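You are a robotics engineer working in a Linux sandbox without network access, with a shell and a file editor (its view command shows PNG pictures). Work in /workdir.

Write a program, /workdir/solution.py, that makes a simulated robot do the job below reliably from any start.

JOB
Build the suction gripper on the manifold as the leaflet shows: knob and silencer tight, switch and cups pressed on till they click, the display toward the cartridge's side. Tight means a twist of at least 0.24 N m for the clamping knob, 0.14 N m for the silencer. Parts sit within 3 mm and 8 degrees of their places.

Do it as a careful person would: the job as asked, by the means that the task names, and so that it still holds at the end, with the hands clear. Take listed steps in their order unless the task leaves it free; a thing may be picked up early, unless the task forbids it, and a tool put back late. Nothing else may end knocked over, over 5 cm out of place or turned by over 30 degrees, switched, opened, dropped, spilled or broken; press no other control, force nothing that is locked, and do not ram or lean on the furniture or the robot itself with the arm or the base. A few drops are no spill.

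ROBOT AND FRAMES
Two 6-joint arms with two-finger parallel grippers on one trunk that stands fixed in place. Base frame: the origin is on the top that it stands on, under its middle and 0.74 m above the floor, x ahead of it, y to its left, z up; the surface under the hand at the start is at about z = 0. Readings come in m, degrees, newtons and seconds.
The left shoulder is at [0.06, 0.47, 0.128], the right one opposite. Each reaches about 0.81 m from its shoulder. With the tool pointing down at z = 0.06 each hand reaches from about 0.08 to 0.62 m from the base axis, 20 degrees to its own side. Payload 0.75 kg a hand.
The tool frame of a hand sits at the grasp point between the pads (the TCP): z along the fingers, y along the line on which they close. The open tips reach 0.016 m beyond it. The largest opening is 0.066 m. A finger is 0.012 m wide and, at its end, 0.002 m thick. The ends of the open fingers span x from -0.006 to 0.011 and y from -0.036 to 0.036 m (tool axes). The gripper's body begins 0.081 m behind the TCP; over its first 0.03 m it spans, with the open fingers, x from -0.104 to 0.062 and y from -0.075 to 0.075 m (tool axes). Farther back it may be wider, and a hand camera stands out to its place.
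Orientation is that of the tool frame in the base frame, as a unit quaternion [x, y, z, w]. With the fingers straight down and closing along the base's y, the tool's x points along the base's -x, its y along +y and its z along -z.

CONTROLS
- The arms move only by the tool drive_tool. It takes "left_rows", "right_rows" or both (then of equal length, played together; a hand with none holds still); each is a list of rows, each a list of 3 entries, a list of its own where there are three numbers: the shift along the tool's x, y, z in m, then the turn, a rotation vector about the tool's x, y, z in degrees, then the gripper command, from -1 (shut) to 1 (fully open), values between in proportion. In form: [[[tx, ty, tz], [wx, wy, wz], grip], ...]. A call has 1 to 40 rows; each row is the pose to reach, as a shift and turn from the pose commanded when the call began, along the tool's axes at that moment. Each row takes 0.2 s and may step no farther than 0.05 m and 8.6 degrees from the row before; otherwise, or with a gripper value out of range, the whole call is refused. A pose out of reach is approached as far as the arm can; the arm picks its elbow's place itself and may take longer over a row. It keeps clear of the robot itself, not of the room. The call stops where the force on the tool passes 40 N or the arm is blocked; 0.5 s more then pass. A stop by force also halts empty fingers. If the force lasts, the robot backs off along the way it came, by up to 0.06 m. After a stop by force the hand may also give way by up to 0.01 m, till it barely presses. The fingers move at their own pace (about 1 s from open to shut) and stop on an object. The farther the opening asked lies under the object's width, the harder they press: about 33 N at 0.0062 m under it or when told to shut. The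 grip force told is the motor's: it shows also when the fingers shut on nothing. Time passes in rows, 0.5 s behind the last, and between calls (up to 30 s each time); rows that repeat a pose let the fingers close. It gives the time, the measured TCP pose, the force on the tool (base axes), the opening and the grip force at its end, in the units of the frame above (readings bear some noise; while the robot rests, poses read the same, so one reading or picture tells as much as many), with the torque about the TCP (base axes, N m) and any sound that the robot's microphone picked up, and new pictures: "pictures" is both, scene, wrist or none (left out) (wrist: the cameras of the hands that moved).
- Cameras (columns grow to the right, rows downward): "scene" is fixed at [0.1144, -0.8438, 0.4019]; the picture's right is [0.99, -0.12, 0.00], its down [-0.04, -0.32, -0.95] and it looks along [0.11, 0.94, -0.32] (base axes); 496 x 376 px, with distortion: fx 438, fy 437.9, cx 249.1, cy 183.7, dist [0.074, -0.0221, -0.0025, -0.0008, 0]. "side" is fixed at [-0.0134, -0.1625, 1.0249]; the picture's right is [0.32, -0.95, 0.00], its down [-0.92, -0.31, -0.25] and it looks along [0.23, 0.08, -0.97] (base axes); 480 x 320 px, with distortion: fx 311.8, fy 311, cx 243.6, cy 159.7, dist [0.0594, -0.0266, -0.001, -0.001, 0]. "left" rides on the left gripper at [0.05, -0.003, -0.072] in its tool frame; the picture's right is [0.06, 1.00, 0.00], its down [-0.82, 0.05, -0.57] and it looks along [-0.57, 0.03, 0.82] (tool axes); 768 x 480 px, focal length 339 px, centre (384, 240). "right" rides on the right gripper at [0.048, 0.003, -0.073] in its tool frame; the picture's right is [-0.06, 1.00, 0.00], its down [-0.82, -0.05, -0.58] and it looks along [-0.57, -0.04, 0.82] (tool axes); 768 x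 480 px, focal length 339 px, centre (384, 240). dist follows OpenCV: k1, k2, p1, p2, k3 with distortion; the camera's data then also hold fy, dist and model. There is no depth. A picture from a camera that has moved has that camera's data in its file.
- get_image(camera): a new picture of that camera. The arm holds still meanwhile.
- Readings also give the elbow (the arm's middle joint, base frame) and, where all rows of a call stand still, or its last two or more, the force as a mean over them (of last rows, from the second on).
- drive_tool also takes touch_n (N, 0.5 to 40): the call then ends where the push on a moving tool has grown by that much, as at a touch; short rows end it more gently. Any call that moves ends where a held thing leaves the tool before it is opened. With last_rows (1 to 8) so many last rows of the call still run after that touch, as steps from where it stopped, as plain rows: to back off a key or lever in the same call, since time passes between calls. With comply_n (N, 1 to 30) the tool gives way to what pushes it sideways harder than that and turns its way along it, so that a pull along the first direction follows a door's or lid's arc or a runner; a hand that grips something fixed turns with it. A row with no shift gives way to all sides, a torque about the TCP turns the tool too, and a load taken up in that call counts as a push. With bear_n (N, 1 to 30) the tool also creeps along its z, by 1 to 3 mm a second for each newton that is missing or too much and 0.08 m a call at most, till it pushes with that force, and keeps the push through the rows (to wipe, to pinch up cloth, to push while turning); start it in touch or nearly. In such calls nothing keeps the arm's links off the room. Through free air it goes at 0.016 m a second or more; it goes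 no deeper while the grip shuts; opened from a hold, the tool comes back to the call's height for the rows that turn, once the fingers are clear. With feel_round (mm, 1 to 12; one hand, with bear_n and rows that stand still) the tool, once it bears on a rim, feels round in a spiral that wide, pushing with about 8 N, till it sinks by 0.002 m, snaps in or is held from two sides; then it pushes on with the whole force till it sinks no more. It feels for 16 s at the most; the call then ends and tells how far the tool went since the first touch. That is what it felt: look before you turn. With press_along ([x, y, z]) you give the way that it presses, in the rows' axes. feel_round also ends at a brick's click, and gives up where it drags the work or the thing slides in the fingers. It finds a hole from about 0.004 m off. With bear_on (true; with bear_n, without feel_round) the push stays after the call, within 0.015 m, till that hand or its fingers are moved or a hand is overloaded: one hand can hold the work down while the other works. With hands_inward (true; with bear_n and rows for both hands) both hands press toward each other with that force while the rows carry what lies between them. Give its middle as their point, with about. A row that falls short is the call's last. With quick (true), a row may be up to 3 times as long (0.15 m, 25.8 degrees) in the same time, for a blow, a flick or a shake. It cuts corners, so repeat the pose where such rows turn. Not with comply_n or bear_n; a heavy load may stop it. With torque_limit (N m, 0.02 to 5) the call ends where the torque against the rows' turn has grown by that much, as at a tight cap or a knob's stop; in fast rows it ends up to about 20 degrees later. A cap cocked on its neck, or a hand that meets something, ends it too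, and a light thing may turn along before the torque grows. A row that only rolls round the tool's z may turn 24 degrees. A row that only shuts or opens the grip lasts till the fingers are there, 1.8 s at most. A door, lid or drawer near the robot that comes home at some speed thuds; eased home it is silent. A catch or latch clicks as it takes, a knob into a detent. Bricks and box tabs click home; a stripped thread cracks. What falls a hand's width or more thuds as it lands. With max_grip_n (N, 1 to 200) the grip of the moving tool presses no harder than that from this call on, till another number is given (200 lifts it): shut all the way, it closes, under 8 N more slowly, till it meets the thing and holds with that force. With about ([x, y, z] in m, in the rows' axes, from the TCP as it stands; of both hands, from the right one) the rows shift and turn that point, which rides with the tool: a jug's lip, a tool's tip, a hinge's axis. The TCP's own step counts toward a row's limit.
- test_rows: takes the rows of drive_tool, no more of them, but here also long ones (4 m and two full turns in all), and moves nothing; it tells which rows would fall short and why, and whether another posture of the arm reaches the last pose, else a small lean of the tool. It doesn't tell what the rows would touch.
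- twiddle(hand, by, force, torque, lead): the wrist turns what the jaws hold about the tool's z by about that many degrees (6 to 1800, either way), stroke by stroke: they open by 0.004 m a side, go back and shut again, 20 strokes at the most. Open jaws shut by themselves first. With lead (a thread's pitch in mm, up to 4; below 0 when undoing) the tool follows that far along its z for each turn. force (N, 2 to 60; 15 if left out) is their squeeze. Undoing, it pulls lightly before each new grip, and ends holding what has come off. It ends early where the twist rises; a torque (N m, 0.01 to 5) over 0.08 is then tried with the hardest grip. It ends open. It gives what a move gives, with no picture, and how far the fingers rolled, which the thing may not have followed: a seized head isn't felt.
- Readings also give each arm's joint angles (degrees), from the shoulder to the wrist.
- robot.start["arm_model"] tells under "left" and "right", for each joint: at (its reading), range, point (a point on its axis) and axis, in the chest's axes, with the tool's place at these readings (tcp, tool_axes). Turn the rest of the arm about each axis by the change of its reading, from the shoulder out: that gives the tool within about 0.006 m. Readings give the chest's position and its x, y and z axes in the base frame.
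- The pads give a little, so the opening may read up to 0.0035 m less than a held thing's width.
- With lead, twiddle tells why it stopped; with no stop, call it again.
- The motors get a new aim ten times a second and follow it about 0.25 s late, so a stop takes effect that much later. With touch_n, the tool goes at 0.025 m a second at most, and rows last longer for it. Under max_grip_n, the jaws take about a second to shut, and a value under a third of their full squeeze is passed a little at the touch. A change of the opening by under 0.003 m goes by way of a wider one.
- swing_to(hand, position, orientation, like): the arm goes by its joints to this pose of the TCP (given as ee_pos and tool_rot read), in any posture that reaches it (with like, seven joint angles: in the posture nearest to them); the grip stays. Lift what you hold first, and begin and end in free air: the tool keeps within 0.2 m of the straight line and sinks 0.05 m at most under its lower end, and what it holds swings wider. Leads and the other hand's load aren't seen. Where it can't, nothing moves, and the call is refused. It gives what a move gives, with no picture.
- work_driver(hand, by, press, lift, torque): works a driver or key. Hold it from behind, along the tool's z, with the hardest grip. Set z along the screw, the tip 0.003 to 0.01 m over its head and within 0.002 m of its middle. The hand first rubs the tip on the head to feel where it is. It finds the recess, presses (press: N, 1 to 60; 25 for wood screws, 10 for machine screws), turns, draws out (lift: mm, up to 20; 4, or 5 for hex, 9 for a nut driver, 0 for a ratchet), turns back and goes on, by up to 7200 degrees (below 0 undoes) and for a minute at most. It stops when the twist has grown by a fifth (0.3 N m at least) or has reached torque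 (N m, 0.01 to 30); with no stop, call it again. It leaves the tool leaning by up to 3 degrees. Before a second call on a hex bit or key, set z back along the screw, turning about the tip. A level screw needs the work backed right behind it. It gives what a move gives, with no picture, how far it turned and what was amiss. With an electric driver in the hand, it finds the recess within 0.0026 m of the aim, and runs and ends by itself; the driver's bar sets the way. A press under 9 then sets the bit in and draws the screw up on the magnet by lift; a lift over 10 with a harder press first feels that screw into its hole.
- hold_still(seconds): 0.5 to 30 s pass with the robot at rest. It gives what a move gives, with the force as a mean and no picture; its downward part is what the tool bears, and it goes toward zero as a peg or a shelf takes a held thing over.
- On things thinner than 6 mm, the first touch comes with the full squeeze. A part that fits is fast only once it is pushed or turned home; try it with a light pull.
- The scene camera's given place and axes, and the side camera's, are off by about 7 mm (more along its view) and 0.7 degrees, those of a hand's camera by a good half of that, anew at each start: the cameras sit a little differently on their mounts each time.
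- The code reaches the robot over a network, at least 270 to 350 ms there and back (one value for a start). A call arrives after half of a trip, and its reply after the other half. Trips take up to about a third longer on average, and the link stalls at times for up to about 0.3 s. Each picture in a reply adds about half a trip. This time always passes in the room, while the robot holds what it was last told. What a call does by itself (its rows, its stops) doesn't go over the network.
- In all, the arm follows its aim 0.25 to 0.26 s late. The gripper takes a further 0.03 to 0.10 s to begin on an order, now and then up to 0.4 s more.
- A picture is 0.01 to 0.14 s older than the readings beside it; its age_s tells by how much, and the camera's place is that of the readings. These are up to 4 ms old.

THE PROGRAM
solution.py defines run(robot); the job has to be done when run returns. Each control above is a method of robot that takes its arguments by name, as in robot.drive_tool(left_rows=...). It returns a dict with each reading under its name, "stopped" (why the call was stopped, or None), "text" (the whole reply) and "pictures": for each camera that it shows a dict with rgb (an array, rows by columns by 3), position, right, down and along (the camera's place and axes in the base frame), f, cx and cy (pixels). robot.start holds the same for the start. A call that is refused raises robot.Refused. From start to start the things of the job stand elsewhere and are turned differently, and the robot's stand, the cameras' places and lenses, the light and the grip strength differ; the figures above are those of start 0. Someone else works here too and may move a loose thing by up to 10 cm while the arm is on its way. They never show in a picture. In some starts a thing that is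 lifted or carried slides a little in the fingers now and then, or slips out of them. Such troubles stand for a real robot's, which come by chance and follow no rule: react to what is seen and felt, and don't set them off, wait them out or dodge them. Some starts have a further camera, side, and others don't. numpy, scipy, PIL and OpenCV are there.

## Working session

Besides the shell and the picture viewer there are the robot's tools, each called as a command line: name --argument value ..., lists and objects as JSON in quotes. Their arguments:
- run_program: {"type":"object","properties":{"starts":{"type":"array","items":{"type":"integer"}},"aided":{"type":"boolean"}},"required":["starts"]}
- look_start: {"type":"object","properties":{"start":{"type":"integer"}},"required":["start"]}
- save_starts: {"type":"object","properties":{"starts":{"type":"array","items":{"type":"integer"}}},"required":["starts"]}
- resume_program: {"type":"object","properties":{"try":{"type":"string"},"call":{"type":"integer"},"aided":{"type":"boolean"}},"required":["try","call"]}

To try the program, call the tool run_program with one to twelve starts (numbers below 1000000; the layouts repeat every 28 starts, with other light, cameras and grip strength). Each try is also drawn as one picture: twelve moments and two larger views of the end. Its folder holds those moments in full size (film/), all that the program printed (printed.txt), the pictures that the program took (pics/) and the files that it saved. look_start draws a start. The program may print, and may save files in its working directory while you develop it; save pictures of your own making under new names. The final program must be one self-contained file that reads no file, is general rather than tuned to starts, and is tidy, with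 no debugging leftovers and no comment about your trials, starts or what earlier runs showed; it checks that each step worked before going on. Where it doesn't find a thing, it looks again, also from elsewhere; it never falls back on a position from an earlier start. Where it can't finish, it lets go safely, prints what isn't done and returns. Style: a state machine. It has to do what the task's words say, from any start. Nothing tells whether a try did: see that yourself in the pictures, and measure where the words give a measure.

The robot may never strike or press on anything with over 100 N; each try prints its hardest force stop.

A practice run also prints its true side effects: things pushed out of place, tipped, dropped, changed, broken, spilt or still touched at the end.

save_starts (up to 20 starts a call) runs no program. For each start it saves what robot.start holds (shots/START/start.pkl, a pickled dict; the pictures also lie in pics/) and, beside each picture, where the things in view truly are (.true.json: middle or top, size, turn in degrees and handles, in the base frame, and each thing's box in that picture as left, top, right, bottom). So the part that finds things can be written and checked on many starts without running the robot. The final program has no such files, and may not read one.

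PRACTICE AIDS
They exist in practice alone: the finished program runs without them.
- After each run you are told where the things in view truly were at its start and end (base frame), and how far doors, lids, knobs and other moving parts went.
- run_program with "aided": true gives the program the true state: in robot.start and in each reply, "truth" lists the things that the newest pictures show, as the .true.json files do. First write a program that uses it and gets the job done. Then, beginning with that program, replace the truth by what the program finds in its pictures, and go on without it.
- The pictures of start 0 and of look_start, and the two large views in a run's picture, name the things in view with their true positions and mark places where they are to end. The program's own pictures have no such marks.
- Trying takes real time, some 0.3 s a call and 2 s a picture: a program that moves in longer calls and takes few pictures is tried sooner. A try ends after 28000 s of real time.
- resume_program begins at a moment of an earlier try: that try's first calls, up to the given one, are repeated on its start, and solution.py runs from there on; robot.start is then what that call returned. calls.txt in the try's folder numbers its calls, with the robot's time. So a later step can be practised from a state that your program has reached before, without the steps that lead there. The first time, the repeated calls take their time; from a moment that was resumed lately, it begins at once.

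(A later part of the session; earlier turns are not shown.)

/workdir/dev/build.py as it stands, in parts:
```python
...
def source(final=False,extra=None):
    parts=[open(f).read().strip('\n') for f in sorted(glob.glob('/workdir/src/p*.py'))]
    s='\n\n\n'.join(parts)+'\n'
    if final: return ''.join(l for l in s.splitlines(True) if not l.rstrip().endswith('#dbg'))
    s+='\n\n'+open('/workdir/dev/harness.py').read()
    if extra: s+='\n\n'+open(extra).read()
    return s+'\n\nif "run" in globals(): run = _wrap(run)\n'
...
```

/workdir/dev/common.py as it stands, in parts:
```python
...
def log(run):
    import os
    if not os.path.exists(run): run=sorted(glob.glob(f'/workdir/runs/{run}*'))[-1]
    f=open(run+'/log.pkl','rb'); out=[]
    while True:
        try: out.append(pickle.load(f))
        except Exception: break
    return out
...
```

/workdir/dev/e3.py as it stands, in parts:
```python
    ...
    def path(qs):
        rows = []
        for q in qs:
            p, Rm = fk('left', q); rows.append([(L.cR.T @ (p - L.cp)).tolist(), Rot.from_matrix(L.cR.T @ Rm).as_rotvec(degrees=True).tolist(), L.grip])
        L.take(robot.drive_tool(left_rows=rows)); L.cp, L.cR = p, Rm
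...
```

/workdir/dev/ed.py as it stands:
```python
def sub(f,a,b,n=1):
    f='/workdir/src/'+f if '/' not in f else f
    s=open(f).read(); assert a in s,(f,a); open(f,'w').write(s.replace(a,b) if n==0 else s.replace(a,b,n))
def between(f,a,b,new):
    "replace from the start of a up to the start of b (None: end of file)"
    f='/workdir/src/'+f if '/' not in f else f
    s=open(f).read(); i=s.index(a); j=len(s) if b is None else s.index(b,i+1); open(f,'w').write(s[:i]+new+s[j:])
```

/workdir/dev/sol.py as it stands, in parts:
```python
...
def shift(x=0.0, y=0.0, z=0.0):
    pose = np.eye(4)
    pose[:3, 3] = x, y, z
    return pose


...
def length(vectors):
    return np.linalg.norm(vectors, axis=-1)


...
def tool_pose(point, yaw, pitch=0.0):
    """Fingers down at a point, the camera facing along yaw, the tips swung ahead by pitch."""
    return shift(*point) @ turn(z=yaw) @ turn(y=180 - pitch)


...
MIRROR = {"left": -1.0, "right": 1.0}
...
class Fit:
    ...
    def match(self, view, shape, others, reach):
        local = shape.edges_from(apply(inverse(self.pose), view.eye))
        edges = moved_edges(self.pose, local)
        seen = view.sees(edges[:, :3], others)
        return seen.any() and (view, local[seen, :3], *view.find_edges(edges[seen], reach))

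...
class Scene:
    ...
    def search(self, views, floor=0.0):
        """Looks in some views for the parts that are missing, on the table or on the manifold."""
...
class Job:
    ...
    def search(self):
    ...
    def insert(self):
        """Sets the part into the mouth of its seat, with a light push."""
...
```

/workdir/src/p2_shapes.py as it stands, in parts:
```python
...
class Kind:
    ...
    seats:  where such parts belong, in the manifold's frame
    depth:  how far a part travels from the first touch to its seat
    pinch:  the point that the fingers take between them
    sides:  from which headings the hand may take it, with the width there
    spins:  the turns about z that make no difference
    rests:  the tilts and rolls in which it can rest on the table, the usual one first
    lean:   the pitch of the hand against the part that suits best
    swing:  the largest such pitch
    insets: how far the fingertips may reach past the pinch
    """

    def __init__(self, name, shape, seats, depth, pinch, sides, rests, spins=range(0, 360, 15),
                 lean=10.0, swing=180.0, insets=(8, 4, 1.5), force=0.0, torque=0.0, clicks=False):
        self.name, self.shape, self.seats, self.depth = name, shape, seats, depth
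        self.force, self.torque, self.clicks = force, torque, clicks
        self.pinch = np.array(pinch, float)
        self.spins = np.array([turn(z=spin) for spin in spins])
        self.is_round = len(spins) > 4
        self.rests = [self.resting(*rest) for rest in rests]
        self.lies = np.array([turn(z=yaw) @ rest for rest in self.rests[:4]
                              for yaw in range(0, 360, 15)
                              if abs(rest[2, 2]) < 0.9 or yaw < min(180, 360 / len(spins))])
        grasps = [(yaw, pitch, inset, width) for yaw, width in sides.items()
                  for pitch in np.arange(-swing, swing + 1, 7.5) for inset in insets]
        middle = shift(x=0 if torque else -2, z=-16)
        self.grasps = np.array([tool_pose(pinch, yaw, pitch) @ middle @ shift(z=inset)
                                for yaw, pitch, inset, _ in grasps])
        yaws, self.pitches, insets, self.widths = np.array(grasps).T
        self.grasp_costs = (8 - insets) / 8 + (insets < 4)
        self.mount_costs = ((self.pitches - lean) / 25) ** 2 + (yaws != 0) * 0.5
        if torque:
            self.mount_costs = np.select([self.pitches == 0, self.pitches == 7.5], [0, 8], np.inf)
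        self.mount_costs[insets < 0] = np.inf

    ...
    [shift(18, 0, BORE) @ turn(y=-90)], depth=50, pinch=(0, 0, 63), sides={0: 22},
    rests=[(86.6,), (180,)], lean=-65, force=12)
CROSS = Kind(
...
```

View /workdir/v/a.png

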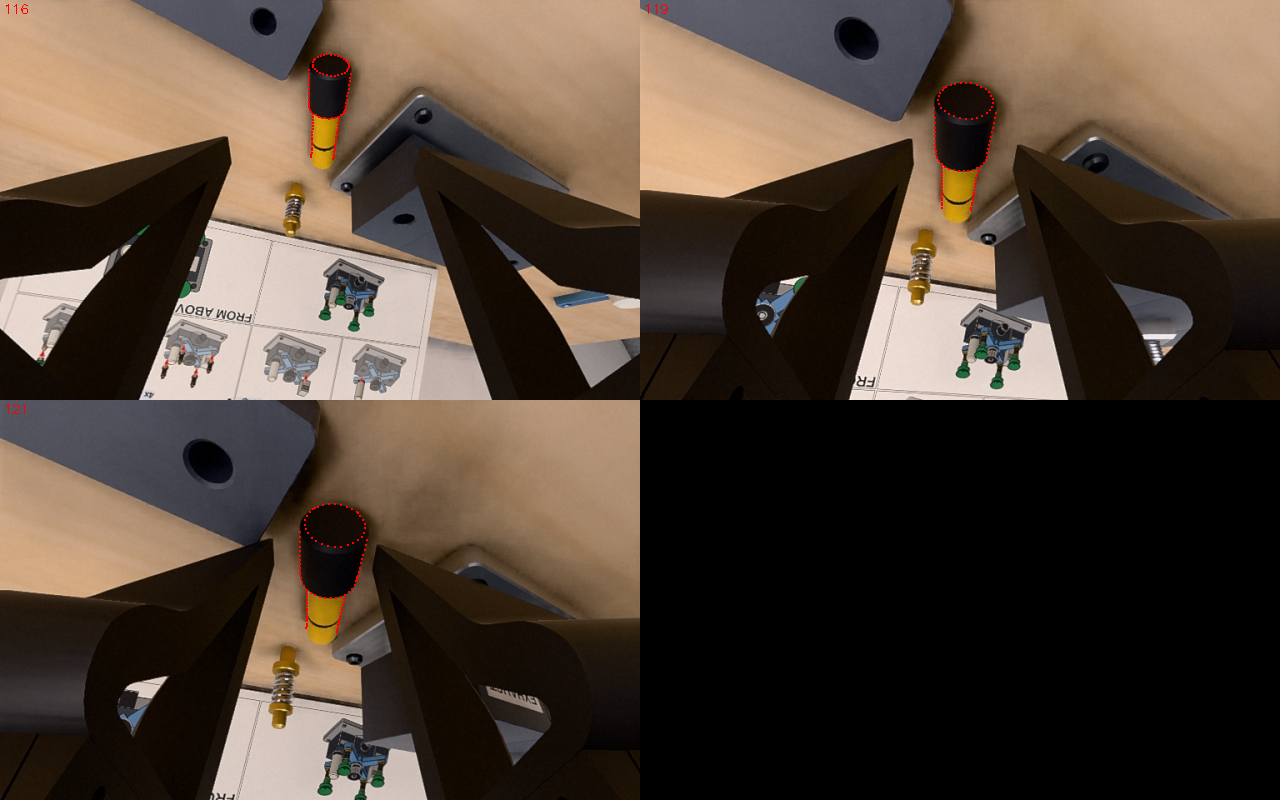

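```bash
cd /workdir && cat > /tmp/e.py <<'EOF'
import sys; sys.path.insert(0,'/workdir/dev')
from ed import *
sub('p2_shapes.py','''    insets: how far the fingertips may reach past the pinch
''','''    insets: how far the fingertips may reach past the pinch
    spares: other holds, good only for moving it aside: how far below the pinch, and how wide
''')
sub('p2_shapes.py','''                 lean=10.0, swing=180.0, insets=(8, 4, 1.5), force=0.0, torque=0.0, clicks=False):
''','''                 lean=10.0, swing=180.0, insets=(8, 4, 1.5), spares=(), force=0.0, torque=0.0,
                 clicks=False):
''')
between('p2_shapes.py','''        grasps = [(yaw, pitch, inset, width) for''','''        self.mount_costs = ((self''','''        holds = [(yaw, 0, width) for yaw, width in sides.items()] + [(0, *one) for one in spares]
        grasps = [(yaw, pitch, inset, drop, width) for yaw, drop, width in holds
                  for pitch in np.arange(-swing, swing + 1, 7.5) for inset in insets]
        middle = shift(x=0 if torque else -2, z=-16)
        self.grasps = np.array([shift(z=-drop) @ tool_pose(pinch, yaw, pitch) @ middle
                                @ shift(z=inset) for yaw, pitch, inset, drop, _ in grasps])
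        yaws, self.pitches, insets, drops, self.widths = np.array(grasps).T
        self.grasp_costs = (8 - insets) / 8 + (insets < 4) + (drops > 0)
''')
sub('p2_shapes.py','self.mount_costs[insets < 0] = np.inf','self.mount_costs[(insets < 0) | (drops > 0)] = np.inf')
EOF
python3 /tmp/e.py && python3 dev/build.py && grep -n "pinch" src/*.py | grep -v "^src/p2" | cut -c1-170; grep -B12 -A14 "SETBACK" runs/033_start214/dbg.txt | cut -c1-170; cat src/p5_arm.py | sed -n 60,209p
```

```text
2058 lines
src/p4_view.py:262:    frame = view.tool @ shift(*apply(inverse(view.tool) @ pose, kind.pinch))
src/p6_scene.py:141:            near = self.nearest_views(views, apply(seat, kind.pinch + Z_AXIS * 10))
src/p7_plan.py:121:    def pinch(self):
src/p7_plan.py:122:        return apply(self.held, self.kind.pinch)
src/p8_job.py:191:        arm.steer(move.pinch, apply(above @ move.grasp_pose, move.pinch), (2, 2, 4))
src/p8_job.py:198:        arm.steer(move.pinch, apply(move.grasp_pose, move.pinch), (0.9, 0.9, 1.3))
src/p8_job.py:202:        move.held = turned_about(move.held, move.pinch, rotation_between(axis, axis * (1, 0, 1)))
src/p8_job.py:203:        move.held[1, 3] -= move.pinch[1]
src/p8_job.py:222:        say('held', fit.quality, fit.count, to_twist(shift(*-move.pinch) @ inverse(view.tool) @ fit.pose @ inverse(move.held) @ shift(*move.pinch)), 'op
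src/p8_job.py:350:        in_line = angle_between(-arm.pose[:3, 2], move.way) < 4 and abs(move.pinch[0]) < 3
src/p8_job.py:363:        move.held, target = inverse(kind.grasps[kind.pitches == 0][0]), kind.pinch + Z_AXIS * 2
src/p8_job.py:366:            arm.glide(shift(*apply(move.goal, target) - apply(upright, move.pinch)) @ upright)
src/p8_job.py:367:        arm.steer(move.pinch, apply(move.goal, target), (0.9, 0.9, 2.2))
[280 578s]   steer [-0.25  0.53 -0.84] [ 1.    1.    1.   -0.97 -1.  ]
[281 579s]   steer [ 1.33 -1.6   1.33] [ 1.    1.    1.   -0.97  1.  ]
[282 580s]   steer [ 1.29 -1.35  1.33] [ 1.    1.   -1.   -0.97  1.  ]
[283 581s]   steer [-0.87  1.88 -0.17] [ 1.    1.   -1.   -0.97 -1.  ]
[284 582s]   steer [-0.87  1.98 -0.07] [-0.27  1.   -1.   -0.97  0.52]
[285 583s]   steer [-0.39  0.59 -0.02] [-0.81  1.   -1.   -0.97  1.  ]
[286 584s] aligned [-0.02  0.08 11.5   0.14  0.23  0.28] F [ 0.3 -0.8  0. ] open 23.6
[286 584s] STATE insert silencer
[287 586s] pushed 9.5 2.0 [1.91 0.35 8.32 0.2  0.14 0.23] F [-4.4  4.8 10.8] open 23.6
[288 589s] wiggled [ 3.35  0.24  8.44  0.21 -0.12  0.23] F [-2.4  3.4 10.2] open 23.6
[289 592s] wiggled [ 4.81  0.5   8.16  0.17 -0.28  0.39] F [-1.5  1.3 10.3] open 23.6
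[290 595s] wiggled [ 6.24  0.85  8.2   0.44 -0.52  0.23] F [ 1.6 -1.2  8. ] open 23.2
[290 595s] SETBACK the silencer sits beside its thread
[290 595s] STATE recover silencer
[291 596s] STATE back_out silencer
[291 596s]   steer [-1.27  3.86  7.38] [0.37 0.94 0.21 1.   1.  ]
[292 597s]   steer [0.06 1.49 7.45] [ 0.37 -1.    0.21  1.    1.  ]
[293 598s]   steer [ 2.32 -1.24  4.9 ] [ 0.37 -1.    0.21  1.    1.  ]
[294 600s]   steer [ 2.61 -1.74  3.11] [ 0.37 -1.   -1.    1.    1.  ]
[296 602s] held 0.88 132 [ 0.13  0.02 -0.44  0.42  2.79  0.05] open 23.6
[297 604s] STATE carry silencer
[299 607s] STATE align silencer
[300 608s] held 0.87 132 [-0.04  0.    0.09  0.    0.13  0.01] open 23.6
[300 608s] base 1.0 32 [ 0.13 -0.16 -0.1   0.03 -0.06 -0.12] [1. 1. 1. 1. 1.]
[301 610s]   steer [-0.28 -0.72 -0.22] [ 0.82  1.    1.   -0.27 -1.  ]
[302 612s] held 0.87 132 [-0.01 -0.01  0.03  0.    0.03  0.  ] open 23.6
[302 612s] base 1.0 15 [ 0.03  0.13 -0.01  0.01 -0.01  0.13] [1. 1. 1. 1. 1.]
            self.pull = np.clip(self.pull + wrap(command - self.command) / band, -1, 1)
            self.command = command
        note('drive', side=self.side, command=self.command, known=self.command_known, pose=self.pose, joints=self.joints, pull=self.pull)  #dbg
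        if reply["stopped"] or "out of reach" in reply["text"]:
            self.guess_command()
            if moved:
                raise Setback(reply["stopped"] or f"the {self.side} arm fell short of a pose")
        return reply

    def guess_command(self):
        """After the robot has changed its aim by itself, takes it to be where the tool is."""
        self.command = self.kinematics.solve(self.read_pose) - self.friction(self.joints)[0]
        self.pull, self.command_known = np.zeros(6), False

    def set_command(self):
        """In free air, gives the arm an absolute aim, from which later rows count."""
        command = self.commands_for([self.kinematics.within_reach(self.pose)])[0]
        pose = self.kinematics.forward(command)
        self.read(self.robot.swing_to(
            hand=self.side, position=(pose[:3, 3] / 1000).tolist(),
            orientation=Rotation.from_matrix(pose[:3, :3]).as_quat().tolist(),
            like=np.insert(self.joints, 2, 0).tolist()))
        self.command, self.command_known = command, True

    def commands_for(self, poses):
        """The commands that make the tool truly pass through the given poses."""
        last, pull, commands = self.joints, self.pull, []
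        for pose in poses:
            joints = self.kinematics.readings_for(pose)
            sag, band = self.friction(joints)
            pull = np.clip(pull + (joints - last) / 0.08, -1, 1)
            commands.append(joints - sag + pull * band)
            last = joints
        return commands

    def follow(self, poses, pace=40.0):
        """Moves the tool through true poses, by at most pace mm a row, easing in and out."""
        keys = [self.kinematics.forward(key) for key in [self.command, *self.commands_for(poses)]]
        steps = [to_twist(inverse(a) @ b) for a, b in zip(keys, keys[1:])]
        spans = [max(length(step[:3]) / pace, length(step[3:]) / 8, 1e-6) for step in steps]
        marks = np.r_[0, np.cumsum(spans)]
        speeds = np.r_[0.5, np.ones(int(marks[-1])), 0.4, 0.1]
        rows = []
        for mark in np.cumsum(speeds) / speeds.sum() * marks[-1]:
            index = min(np.searchsorted(marks, mark) - 1, len(steps) - 1)
            share = (mark - marks[index]) / spans[index]
            rows.append(self.kinematics.solve(keys[index] @ from_twist(steps[index] * share)))
        for first in range(0, len(rows), 21):
            self.drive(rows[first:first + 21])

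    def line(self, start, end):
        """Poses along a straight line, with the tool set as at its end wherever the arm can."""
        count = int(length(end[:3, 3] - start) / 15) + 1
        offsets = np.linspace(start - end[:3, 3], 0, count + 1)[1:]
        return [self.kinematics.within_reach(shift(*offset) @ end) for offset in offsets]

    def glide(self, pose, pace=15.0):
        self.follow(self.line(self.pose[:3, 3], pose), pace)

    def travel(self, pose):
        """Goes up, across at a height that clears everything, and down to the pose."""
        def raised(low):
            return shift(z=max(0, CLEAR - low[2, 3])) @ low

        way = self.line(self.pose[:3, 3], raised(self.pose))
        if not self.command_known:
            self.follow(way, 25)
            self.set_command()
            way = [self.kinematics.within_reach(self.pose)]
        way += self.kinematics.sweep(way[-1], self.kinematics.within_reach(raised(pose)))
        self.follow(way + self.line(way[-1][:3, 3], pose))

    def step_for(self, move, point):
        """The change of the waist's, shoulder's and wrist's commands that moves a tool point."""
        chosen, step = [0, 1, 4], np.zeros(6)
        levers = self.kinematics.levers(self.joints, point)
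        step[chosen] = np.linalg.solve(levers[chosen].T, move)
        slack = (np.sign(step) - self.pull) * self.friction(self.joints)[1]
        return np.where(abs(step) * length(levers) > 0.7, step + slack, 0)

    def steer(self, point, target, tolerance, tries=10, until=lambda: False):
        """Brings a point of the tool to a target, within a tolerance along each base axis.

        It moves the fewest and smoothest joints that will do, and notes by how much each one's
        command has to lead for it to move either way. That lead is capped, so a hand that has
        met something does not go on to press hard.
        """
        sag, band = self.friction(self.joints)
        lead, most = self.command - self.joints, 1.7 * band + 0.25
        idle = np.clip(-sag, lead - band, lead + band)
        leads = lead + (np.array([[-1], [1]]) - self.pull) * band * 0.62
        for attempt in range(tries):
            miss = target - apply(self.pose, point)
            scale = np.multiply(tolerance, 1 + 0.12 * attempt)
            say('  steer', miss, self.pull[:5])  #dbg
            if length(miss / scale) < 1 or until():
                break
            levers = self.kinematics.levers(self.joints, point) / scale
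            for chosen in self.STEERING:
                step = np.linalg.lstsq(levers[chosen].T, miss / scale)[0]
                if length(miss / scale - step @ levers[chosen]) < 0.65 and abs(step).max() < 1.3:
                    break
            before, command, ways = self.joints, self.command.copy(), np.sign(step)
            used = (step > 0).astype(int), chosen
            command[chosen] = before[chosen] + leads[used] + step * min(0.85, 8 / length(miss))
            self.ramp(command - self.command, 1)
            gain, lead = (self.joints - before)[chosen] * ways, (self.command - self.joints)[chosen]
            stuck = gain < 0.04
            self.pull[chosen] = np.where(stuck, self.pull[chosen], ways)
            leads[used] = lead + stuck * ways * band[chosen] * 0.12
            idle[chosen] = np.where(gain < -0.25, lead, idle[chosen])
            leads = np.clip(leads, idle - most, idle + most)
        return target - apply(self.pose, point)

    def relax(self, force=np.zeros(3)):
        """Aims the joints at the middle of their friction, so a shaken hand stays in its place."""
        command = self.joints - self.friction(self.joints)[0] + self.strain_for(force, np.zeros(3))
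        self.ramp(command - self.command, 2)
        self.pull = np.zeros(6)

    def strain_for(self, force, point):
        """The change of the commands that makes a point of the tool push with a force."""
        torque = np.degrees(self.kinematics.levers(self.joints, point) @ force) / 1000
        return torque * (self.SOFTNESS + np.r_[0, self.kinematics.calibration[6:10], 0])

    def ramp(self, change, rows):
        self.drive([self.command + change * share for share in np.linspace(0, 1, rows + 1)[1:]])

    @property
    def rolled(self):
        return self.kinematics.sign * self.command[5]

    def roll(self, angle, step, **options):
        """Rolls the wrist clockwise by an angle; tells whether the call was stopped."""
        rows = [[[0, 0, 0], [0, 0, float(part)], float(2 * self.gap / OPEN - 1)]
                for part in np.linspace(0, angle, int(abs(angle) / step) + 2)[1:]]
        reply = self.robot.drive_tool(**{self.side + "_rows": rows}, **options)
        self.read(reply)
        self.command = np.r_[self.command[:5], self.command[5] + self.kinematics.sign * angle]
        if reply["stopped"]:
            self.guess_command()
        say('  roll', angle, self.kinematics.sign * self.joints[5], self.pose[:3, 3], 'T', self.twist, 'F', self.force, self.opening)  #dbg
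        return bool(reply["stopped"])

    def grip(self, gap, **options):
        self.gap = gap
        self.drive([self.command] * 2, **options)

    def look(self):
        return View(self, self.drive([self.command], pictures="wrist")["pictures"][self.side])
```

```bash
cd /workdir && cat > /tmp/e.py <<'EOF'
import sys; sys.path.insert(0,'/workdir/dev')
from ed import *
sub('p2_shapes.py','rests=[(86.6,), (180,)], lean=-65, force=12)','rests=[(86.6,), (180,)], lean=-65, spares=[(28, 16)], force=12)')
EOF
python3 /tmp/e.py && python3 dev/build.py && cat dev/harness.py | sed -n 1,200p | grep -n "def \|pickle" ; grep -h "PLAN" runs/0{17,21,25,30,33}_*/dbg.txt 2>/dev/null | python3 -c "
import sys,re
for l in sys.stdin:
    m=re.search(r'PLAN (.*?) (left|right) seat (\S+) cost (\S+) \[(.*?)\] from \[(.*?)\]',l)
    if m:
        i=[float(x) for x in m[5].split()]
        if i[2]>10 or i[3]>10: print(m[1],m[2],m[3],i,m[6])
"
```

```text
2058 lines
1:import re, pickle as _pk, time as _time, traceback as _tb
5:    def __init__(s, robot):
8:    def _put(s, name, kw, r):
14:    def __getattr__(s, name):
16:        def call(**kw):
21:def say(*a):
23:def note(kind, **kw):
25:def true_things(word): return [t for t in (_S['log'].truth or []) if word in t['name'] and 'holder' not in t['name']] if _S['log'] else []
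26:def _wrap(fn):
27:    def run(robot):
35:    def persistent_id(s, o):
39:class _U(_pk.Unpickler):
40:    def persistent_load(s, p): return KINDS[p[1]] if p[0] == 'k' else globals()[p[1]] if p[0] == 'g' else _S['log']
41:def checkpoint(job, state):
45:def thaw(blob): return _U(_io.BytesIO(_zl.decompress(blob))).load()
46:def _offset(scene):
49:def TRUE_COMPARE(scene):
51:def TRUE_REPORT(scene, thing):
cartridge left None [90.0, 73.0, 44.2, 0.51] 259.   225.15   9.14
cartridge left None [90.0, 72.0, 43.7, 0.01] 257.   228.39  10.27
cartridge left None [90.0, 72.0, 43.7, 0.01] 256.67 228.2    9.6 
cartridge left None [90.0, 72.0, 43.7, 0.01] 257.   228.19  10.14
cartridge left 0 [-67.5, 31.0, 44.86, 1.96] 237.01 290.16  22.05
cartridge left 0 [-75.0, 29.0, 44.59, 1.98] 323.3  -15.     8.76
switch left None [127.5, 125.0, 93.01, 3.25] 175.73 361.83  13.04
cartridge left 0 [-75.0, 42.0, 44.28, 4.34] 235.8  283.03   7.47
cartridge left 0 [-67.5, 45.0, 44.45, 1.36] 335.98 305.25   9.64
knob left 0 [7.5, 75.0, 1.11, 10.68] 429.74   1.63  90.02
knob left 0 [7.5, 75.0, 0.84, 10.68] 429.85   1.57  83.86
plunger left None [112.5, 118.0, 44.36, 0.67] 521.58  43.5    7.55
cartridge left 0 [-67.5, 46.0, 44.84, 2.08] 323.6  -15.18   9.21
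cartridge left 0 [-67.5, 46.0, 44.73, 2.08] 324.81 -15.64   8.87
switch left None [-45.0, 203.0, 10.8, 3.15] 188.18 473.17  20.85
plunger right 3 [-22.5, 65.0, 21.82, 4.45]   94.9  -352.02   23.67
cartridge left 0 [-67.5, 46.0, 44.84, 1.86] 238.09 283.46   8.98
cartridge left 0 [-67.5, 46.0, 45.07, 1.86] 336.16 305.89  10.38
cartridge left 0 [-67.5, 46.0, 44.76, 2.07] 323.57 -15.35   9.49
plunger right 3 [-30.0, 62.0, 25.7, 5.37]   92.66 -353.19   24.63
cartridge left 0 [-67.5, 45.0, 44.14, 1.58] 323.91 -15.47   8.66
switch left None [-45.0, 203.0, 11.53, 4.59] 187.68 473.48  20.95
plunger right 3 [-22.5, 65.0, 24.36, 4.45]   93.27 -352.7    23.68
```

```bash
cd /workdir && grep "PLAN cartridge" runs/0{15,17,21,25,30,33}_*/dbg.txt | grep "seat None" | sed 's/runs.//; s/.dbg.txt//' | cut -c1-170
```

```text
015_start62:[101 248s] PLAN cartridge left seat None cost 14.66 [-97.5   23.     4.54   0.54] from [308.22 194.25  10.35] to [192.97  97.15   8.02]
017_start72:[117 268s] PLAN cartridge left seat None cost 53.23 [90.   73.   44.2   0.51] from [259.   225.15   9.14] to [151.03 192.85   8.02]
017_start72:[196 448s] PLAN cartridge left seat None cost 52.23 [90.   72.   43.7   0.01] from [257.   228.39  10.27] to [149.03 192.85   8.02]
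017_start72:[277 633s] PLAN cartridge left seat None cost 52.23 [90.   72.   43.7   0.01] from [256.67 228.2    9.6 ] to [151.03 192.85   8.02]
017_start72:[358 817s] PLAN cartridge left seat None cost 52.23 [90.   72.   43.7   0.01] from [257.   228.19  10.14] to [151.03 192.85   8.02]
021_start132:[137 312s] PLAN cartridge left seat None cost 18.03 [112.5  118.     7.75   0.76] from [184.92 320.28   8.8 ] to [ 134.97 -103.15    8.02]
025_start118:[112 267s] PLAN cartridge left seat None cost 15.43 [112.5  118.     5.08   0.73] from [309.64 194.91   9.23] to [141.03  32.85   8.02]
033_start216:[136 312s] PLAN cartridge left seat None cost 15.86 [112.5  118.     5.58   0.76] from [186.58 319.12   9.08] to [ 134.97 -103.15    8.02]
```

run_program --starts '[274,227,229,212,202,244]'

```text
start 274: the program ran to its end; ended at 1231 s after 663 calls; force stops 0; side effects: none; picture: runs/034_start274/film.png
truly, at the start (base frame, m): ejector cartridge middle [0.326, -0.014, 0.01], turned -64.0 degrees; cross plate middle [0.346, 0.455, 0.006], turned 86.0 degrees; spring plunger middle [0.318, -0.259, 0.025], turned -172.0 degrees; spring plunger middle [0.096, -0.354, 0.025], turned 49.0 degrees; spring plunger middle [0.391, 0.101, 0.025], turned -114.0 degrees; spring plunger middle [0.403, 0.003, 0.025], turned -21.0 degrees; clamping knob middle [0.397, 0.219, 0.014], turned 134.0 degrees; silencer middle [0.31, 0.293, 0.033], turned 155.0 degrees; vacuum switch middle [0.189, 0.474, 0.022], turned -152.0 degrees; suction cup middle [0.094, 0.176, 0.013], turned 150.0 degrees; suction cup middle [0.228, -0.069, 0.013], turned -138.0 degrees; suction cup middle [0.177, 0.166, 0.013], turned 24.0 degrees; suction cup middle [0.104,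 -0.098, 0.013], turned -37.0 degrees; leaflet middle [0.578, 0.033, 0.133], turned -80.0 degrees; fittings holder middle [0.19, 0.335, 0.012], turned -90.0 degrees; plunger holder middle [0.29, -0.14, 0.008], turned -90.0 degrees
truly, at the end (base frame, m): ejector cartridge middle [0.31, 0.1, 0.039], turned -90.0 degrees; cross plate middle [0.33, 0.1, 0.064], turned 45.0 degrees; spring plunger middle [0.282, 0.149, 0.082], turned -113.0 degrees; spring plunger middle [0.282, 0.052, 0.082], turned 125.0 degrees; spring plunger middle [0.378, 0.148, 0.082], turned -161.0 degrees; spring plunger middle [0.378, 0.051, 0.082], turned 40.0 degrees; clamping knob middle [0.33, 0.1, 0.084], turned 135.0 degrees; silencer middle [0.33, 0.047, 0.083], turned 132.0 degrees; vacuum switch middle [0.33, 0.153, 0.071], turned -90.0 degrees; suction cup middle [0.378, 0.148, 0.112], turned -166.0 degrees; suction cup middle [0.282, 0.149, 0.112], turned -154.0 degrees; suction cup middle [0.378, 0.051, 0.112], turned 69.0 degrees; suction cup middle [0.282, 0.052, 0.112], turned 54.0 degrees; fittings holder middle [0.19, 0.335, 0.012], turned -90.0 degrees; plunger holder middle [0.29, -0.14, 0.008], turned -90.0 degrees

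start 227: the program ran to its end; ended at 1587 s after 907 calls; force stops 0; side effects: none; picture: runs/034_start227/film.png
truly, at the start (base frame, m): ejector cartridge middle [0.237, 0.282, 0.01], turned 13.0 degrees; cross plate middle [0.454, 0.175, 0.006], turned 175.0 degrees; spring plunger middle [0.296, -0.139, 0.025], turned -16.0 degrees; spring plunger middle [0.522, 0.028, 0.025], turned -15.0 degrees; spring plunger middle [0.492, -0.045, 0.025], turned -35.0 degrees; spring plunger middle [0.478, -0.221, 0.025], turned 151.0 degrees; clamping knob middle [0.134, -0.051, 0.014], turned -114.0 degrees; silencer middle [0.416, 0.336, 0.033], turned 120.0 degrees; vacuum switch middle [0.221, 0.125, 0.022], turned -171.0 degrees; suction cup middle [0.17, -0.318, 0.013], turned -115.0 degrees; suction cup middle [0.365, 0.013, 0.013], turned 22.0 degrees; suction cup middle [0.463, -0.117, 0.013], turned 23.0 degrees; suction cup middle [0.31, -0.397, 0.013], turned -73.0 degrees; plunger holder middle [0.39, -0.24, 0.008], turned -90.0 degrees; fittings holder middle [0.297, 0.212, 0.012], turned -93.0 degrees; leaflet middle [0.698, -0.023, 0.133], turned -89.0 degrees
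truly, at the end (base frame, m): ejector cartridge middle [0.41, 0.0, 0.039], turned -91.0 degrees; cross plate middle [0.43, 0.0, 0.064], turned 137.0 degrees; spring plunger middle [0.48, -0.046, 0.082], turned -59.0 degrees; spring plunger middle [0.476, 0.05, 0.082], turned -9.0 degrees; spring plunger middle [0.38, 0.046, 0.082], turned 57.0 degrees; spring plunger middle [0.384, -0.05, 0.082], turned 153.0 degrees; clamping knob middle [0.43, 0.0, 0.084], turned -84.0 degrees; silencer middle [0.43, -0.053, 0.083], turned 75.0 degrees; vacuum switch middle [0.43, 0.053, 0.071], turned -90.0 degrees; suction cup middle [0.384, -0.05, 0.112], turned -8.0 degrees; suction cup middle [0.476, 0.05, 0.112], turned -21.0 degrees; suction cup middle [0.38, 0.046, 0.112], turned 25.0 degrees; suction cup middle [0.48, -0.046, 0.112], turned -40.0 degrees; plunger holder middle [0.39, -0.24, 0.008], turned -90.0 degrees; fittings holder middle [0.299, 0.211, 0.012], turned -94.0 degrees
Setback: the switch did not find its way in.

start 229: the program ran to its end; ended at 1564 s after 849 calls; force stops 0; side effects: none; picture: runs/034_start229/film.png
truly, at the start (base frame, m): ejector cartridge middle [0.338, 0.304, 0.01], turned 152.0 degrees; cross plate middle [0.435, 0.274, 0.006], turned 100.0 degrees; spring plunger middle [0.094, -0.225, 0.025], turned -163.0 degrees; spring plunger middle [0.362, -0.007, 0.025], turned -27.0 degrees; spring plunger middle [0.472, -0.398, 0.025], turned 78.0 degrees; spring plunger middle [0.327, -0.171, 0.025], turned 93.0 degrees; clamping knob middle [0.254, 0.037, 0.014], turned -8.0 degrees; silencer middle [0.258, -0.022, 0.033], turned 38.0 degrees; vacuum switch middle [0.194, 0.126, 0.012], turned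 81.0 degrees; suction cup middle [0.496, -0.295, 0.013], turned -158.0 degrees; suction cup middle [0.148, -0.011, 0.013], turned 171.0 degrees; suction cup middle [0.118, -0.287, 0.013], turned -29.0 degrees; suction cup middle [0.219, -0.263, 0.013], turned 76.0 degrees; plunger holder middle [0.39, -0.24, 0.008], turned -90.0 degrees; fittings holder middle [0.253, 0.246, 0.012], turned -101.0 degrees; leaflet middle [0.696, 0.068, 0.133], turned -87.0 degrees
truly, at the end (base frame, m): ejector cartridge middle [0.41, 0.0, 0.039], turned 90.0 degrees; cross plate middle [0.43, 0.0, 0.064], turned 135.0 degrees; spring plunger middle [0.382, 0.048, 0.082], turned -179.0 degrees; spring plunger middle [0.478, 0.049, 0.082], turned 63.0 degrees; spring plunger middle [0.382, -0.048, 0.082], turned 108.0 degrees; spring plunger middle [0.478, -0.048, 0.082], turned 63.0 degrees; clamping knob middle [0.43, 0.0, 0.084], turned -9.0 degrees; silencer middle [0.43, -0.053, 0.083], turned -7.0 degrees; vacuum switch middle [0.43, 0.053, 0.071], turned -90.0 degrees; suction cup middle [0.478, -0.048, 0.112], turned -127.0 degrees; suction cup middle [0.478, 0.049, 0.112], turned -156.0 degrees; suction cup middle [0.382, 0.048, 0.112], turned 46.0 degrees; suction cup middle [0.382, -0.048, 0.112], turned 159.0 degrees; plunger holder middle [0.39, -0.24, 0.008], turned -90.0 degrees; fittings holder middle [0.253, 0.246, 0.012], turned -101.0 degrees
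Setback: the cross plate is not where it was.
Setback: stopped in row 13 (right hand): the held thing left the tool; the commanded pose is now the measured one.

start 212: the program ran to its end; ended at 1332 s after 700 calls; force stops 0; side effects: none; picture: runs/034_start212/film.png
truly, at the start (base frame, m): ejector cartridge middle [0.244, 0.251, 0.01], turned -144.0 degrees; cross plate middle [0.45, 0.185, 0.006], turned 87.0 degrees; spring plunger middle [0.267, -0.391, 0.025], turned 90.0 degrees; spring plunger middle [0.153, -0.125, 0.025], turned -48.0 degrees; spring plunger middle [0.538, 0.001, 0.025], turned -159.0 degrees; spring plunger middle [0.223, -0.148, 0.025], turned -75.0 degrees; clamping knob middle [0.168, -0.241, 0.014], turned 74.0 degrees; silencer middle [0.204, -0.004, 0.033], turned 137.0 degrees; vacuum switch middle [0.249, -0.062, 0.022], turned -109.0 degrees; suction cup middle [0.517, -0.151, 0.013], turned 104.0 degrees; suction cup middle [0.225, -0.347, 0.013], turned 102.0 degrees; suction cup middle [0.381, -0.493, 0.013], turned 84.0 degrees; suction cup middle [0.302, -0.2, 0.013], turned 102.0 degrees; plunger holder middle [0.39, -0.34, 0.008], turned -90.0 degrees; fittings holder middle [0.29, 0.135, 0.012], turned -90.0 degrees; leaflet middle [0.682, -0.11, 0.133], turned -93.0 degrees
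truly, at the end (base frame, m): ejector cartridge middle [0.41, -0.1, 0.039], turned -90.0 degrees; cross plate middle [0.43, -0.1, 0.064], turned -135.0 degrees; spring plunger middle [0.479, -0.148, 0.082], turned 90.0 degrees; spring plunger middle [0.478, -0.052, 0.082], turned -77.0 degrees; spring plunger middle [0.382, -0.148, 0.082], turned -173.0 degrees; spring plunger middle [0.382, -0.051, 0.082], turned -90.0 degrees; clamping knob middle [0.43, -0.1, 0.084], turned 9.0 degrees; silencer middle [0.43, -0.153, 0.083], turned 110.0 degrees; vacuum switch middle [0.43, -0.047, 0.071], turned -91.0 degrees; suction cup middle [0.478, -0.052, 0.112], turned 150.0 degrees; suction cup middle [0.382, -0.148, 0.112], turned -17.0 degrees; suction cup middle [0.382, -0.051, 0.112], turned 129.0 degrees; suction cup middle [0.479, -0.148, 0.112], turned 87.0 degrees; plunger holder middle [0.39, -0.34, 0.008], turned -90.0 degrees; fittings holder middle [0.29, 0.135, 0.012], turned -90.0 degrees
Setback: the cartridge did not come in line with its seat.

start 202: the program ran to its end; ended at 1333 s after 701 calls; force stops 0; side effects: none; picture: runs/034_start202/film.png
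truly, at the start (base frame, m): ejector cartridge middle [0.307, 0.195, 0.01], turned -78.0 degrees; cross plate middle [0.374, 0.369, 0.006], turned 178.0 degrees; spring plunger middle [0.482, -0.007, 0.025], turned -9.0 degrees; spring plunger middle [0.385, 0.136, 0.025], turned 52.0 degrees; spring plunger middle [0.265, -0.029, 0.025], turned -102.0 degrees; spring plunger middle [0.164, -0.242, 0.025], turned 26.0 degrees; clamping knob middle [0.099, 0.074, 0.014], turned -50.0 degrees; silencer middle [0.43, 0.227, 0.033], turned -6.0 degrees; vacuum switch middle [0.274, 0.092, 0.022], turned 6.0 degrees; suction cup middle [0.171, -0.186, 0.013], turned -128.0 degrees; suction cup middle [0.499, -0.107, 0.013], turned 121.0 degrees; suction cup middle [0.453, -0.197, 0.013], turned -86.0 degrees; suction cup middle [0.273, -0.301, 0.013], turned 14.0 degrees; plunger holder middle [0.34, -0.19, 0.008], turned -90.0 degrees; fittings holder middle [0.231, 0.288, 0.012], turned -90.0 degrees; leaflet middle [0.651, 0.106, 0.133], turned -91.0 degrees
truly, at the end (base frame, m): ejector cartridge middle [0.36, 0.05, 0.039], turned -90.0 degrees; cross plate middle [0.38, 0.05, 0.064], turned 135.0 degrees; spring plunger middle [0.332, 0.003, 0.082], turned -69.0 degrees; spring plunger middle [0.332, 0.099, 0.082], turned -86.0 degrees; spring plunger middle [0.428, 0.002, 0.082], turned -20.0 degrees; clamping knob middle [0.38, 0.05, 0.084], turned -150.0 degrees; silencer middle [0.38, -0.003, 0.083], turned -35.0 degrees; vacuum switch middle [0.38, 0.103, 0.071], turned -90.0 degrees; suction cup middle [0.428, 0.098, 0.112], turned -97.0 degrees; suction cup middle [0.332, 0.099, 0.112], turned 136.0 degrees; suction cup middle [0.332, 0.003, 0.112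], turned -71.0 degrees; suction cup middle [0.428, 0.002, 0.112], turned 13.0 degrees; fittings holder middle [0.231, 0.288, 0.012], turned -90.0 degrees; plunger holder middle [0.34, -0.19, 0.008], turned -90.0 degrees

start 244: the program ran to its end; ended at 1519 s after 844 calls; force stops 0; side effects: none; picture: runs/034_start244/film.png
truly, at the start (base frame, m): ejector cartridge middle [0.191, 0.32, 0.01], turned 170.0 degrees; cross plate middle [0.416, 0.292, 0.006], turned 166.0 degrees; spring plunger middle [0.503, -0.131, 0.025], turned 160.0 degrees; spring plunger middle [0.446, -0.201, 0.025], turned 96.0 degrees; spring plunger middle [0.316, 0.026, 0.025], turned -93.0 degrees; spring plunger middle [0.36, -0.4, 0.025], turned 141.0 degrees; clamping knob middle [0.272, -0.239, 0.014], turned 173.0 degrees; silencer middle [0.304, -0.091, 0.033], turned 70.0 degrees; vacuum switch middle [0.409, 0.159, 0.022], turned -164.0 degrees; suction cup middle [0.299, -0.018, 0.013], turned 3.0 degrees; suction cup middle [0.371, -0.112, 0.013], turned -104.0 degrees; suction cup middle [0.224, -0.385, 0.013], turned -24.0 degrees; suction cup middle [0.606, -0.219, 0.013], turned -77.0 degrees; plunger holder middle [0.39, -0.24, 0.008], turned -90.0 degrees; fittings holder middle [0.253, 0.236, 0.012], turned -89.0 degrees; leaflet middle [0.669, 0.046, 0.133], turned -93.0 degrees
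truly, at the end (base frame, m): ejector cartridge middle [0.41, 0.0, 0.039], turned -90.0 degrees; cross plate middle [0.43, 0.0, 0.064], turned 135.0 degrees; spring plunger middle [0.382, -0.048, 0.082], turned 146.0 degrees; spring plunger middle [0.478, -0.048, 0.082], turned 79.0 degrees; spring plunger middle [0.478, 0.048, 0.082], turned -33.0 degrees; spring plunger middle [0.381, 0.048, 0.082], turned 170.0 degrees; clamping knob middle [0.43, 0.0, 0.084], turned 140.0 degrees; silencer middle [0.43, -0.053, 0.083], turned 54.0 degrees; vacuum switch middle [0.43, 0.053, 0.071], turned -90.0 degrees; suction cup middle [0.478, 0.048, 0.112], turned 50.0 degrees; suction cup middle [0.478, -0.048, 0.112], turned -149.0 degrees; suction cup middle [0.381, 0.048, 0.112], turned -112.0 degrees; suction cup middle [0.382, -0.048, 0.112], turned -61.0 degrees; plunger holder middle [0.39, -0.24, 0.008], turned -90.0 degrees; fittings holder middle [0.253, 0.236, 0.012], turned -89.0 degrees
Setback: the switch did not find its way in.
```

```bash
cd /workdir; grep "PLAN cartridge" runs/034_*/dbg.txt | sed 's/runs.//; s/.dbg.txt//' | cut -c1-170; cd dev; cat > frc.py <<'EOF'
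"""frc.py RUN: the largest wrist force in each state, where over 18 N"""
from rp import *
import sys,re
for run in sorted(glob.glob(f'/workdir/runs/{sys.argv[1]}*')):
    L=log(run); st=[(int(m[1]),m[2]) for l in open(run+'/dbg.txt') if (m:=re.match(r'\[(\d+) \S+ STATE (.*)',l))]
    out=[]
    for (a,name),(b,_) in zip(st,st[1:]):
        F=[max(length(np.array(r[s+'_wrist_force'])) for s in MIRROR) for n,_,kw,r in L[a+1:b+1] if 'left_wrist_force' in r]
        if F and max(F)>(30 if name.split()[0] in('press','release') else 18): out.append(f'{name}@{a}:{max(F):.0f}')
    print(run[-3:],', '.join(out))
EOF
python3 frc.py 033; python3 frc.py 034
```

```text
034_start202:[139 310s] PLAN cartridge left seat None cost 12.01 [-90.   183.     1.33   1.04] from [308.48 194.25   9.92] to [ 117.03 -120.85    8.02]
034_start202:[162 356s] PLAN cartridge left seat 0 cost 2.64 [-67.5   46.     0.68   1.96] from [133.54 -86.65   9.71] to [399.82  49.59  39.3 ]
034_start212:[115 277s] PLAN cartridge left seat 0 cost 5.27 [-67.5   46.     2.54   2.73] from [240.1  250.89  10.89] to [447.09 -98.92  39.3 ]
034_start227:[170 364s] PLAN cartridge left seat 0 cost 46.75 [-67.5   46.    44.9    1.86] from [235.08 283.61   9.5 ] to [446.01   2.11  39.3 ]
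034_start229:[141 314s] PLAN cartridge left seat None cost 13.86 [-105.    178.      2.73    1.61] from [335.61 305.33  10.6 ] to [128.97 131.15   8.02]
034_start229:[166 361s] PLAN cartridge left seat 0 cost 2.52 [-67.5   46.     0.67   1.86] from [108.53 166.34  10.65] to [447.56   2.32  39.3 ]
034_start244:[134 308s] PLAN cartridge left seat None cost 17.35 [112.5  118.     7.07   0.8 ] from [185.97 319.9    8.57] to [228.97 -53.15   8.02]
034_start244:[160 361s] PLAN cartridge right seat 0 cost 2.48 [-67.5   46.     0.62   1.87] from [211.67 -87.19   9.43] to [441.69  -0.76  39.3 ]
034_start274:[110 256s] PLAN cartridge left seat None cost 13.23 [-60.   196.     2.8    1.73] from [323.16 -14.9    9.28] to [ 206.97 -184.85    8.02]
034_start274:[132 299s] PLAN cartridge left seat 0 cost 1.7 [-67.5   45.     0.13   1.58] from [ 185.62 -151.13    8.62] to [345.46  99.86  39.3 ]
199 
201 align cross plate@191:19, screw knob@273:19, screw knob@342:18
203 
209 
214 
216 
217 set_down cup@104:23
218 
245 set_down cup@103:20
246 grasp cartridge@119:32
202 
212 
227 
229 screw knob@317:18
244 
274 
```

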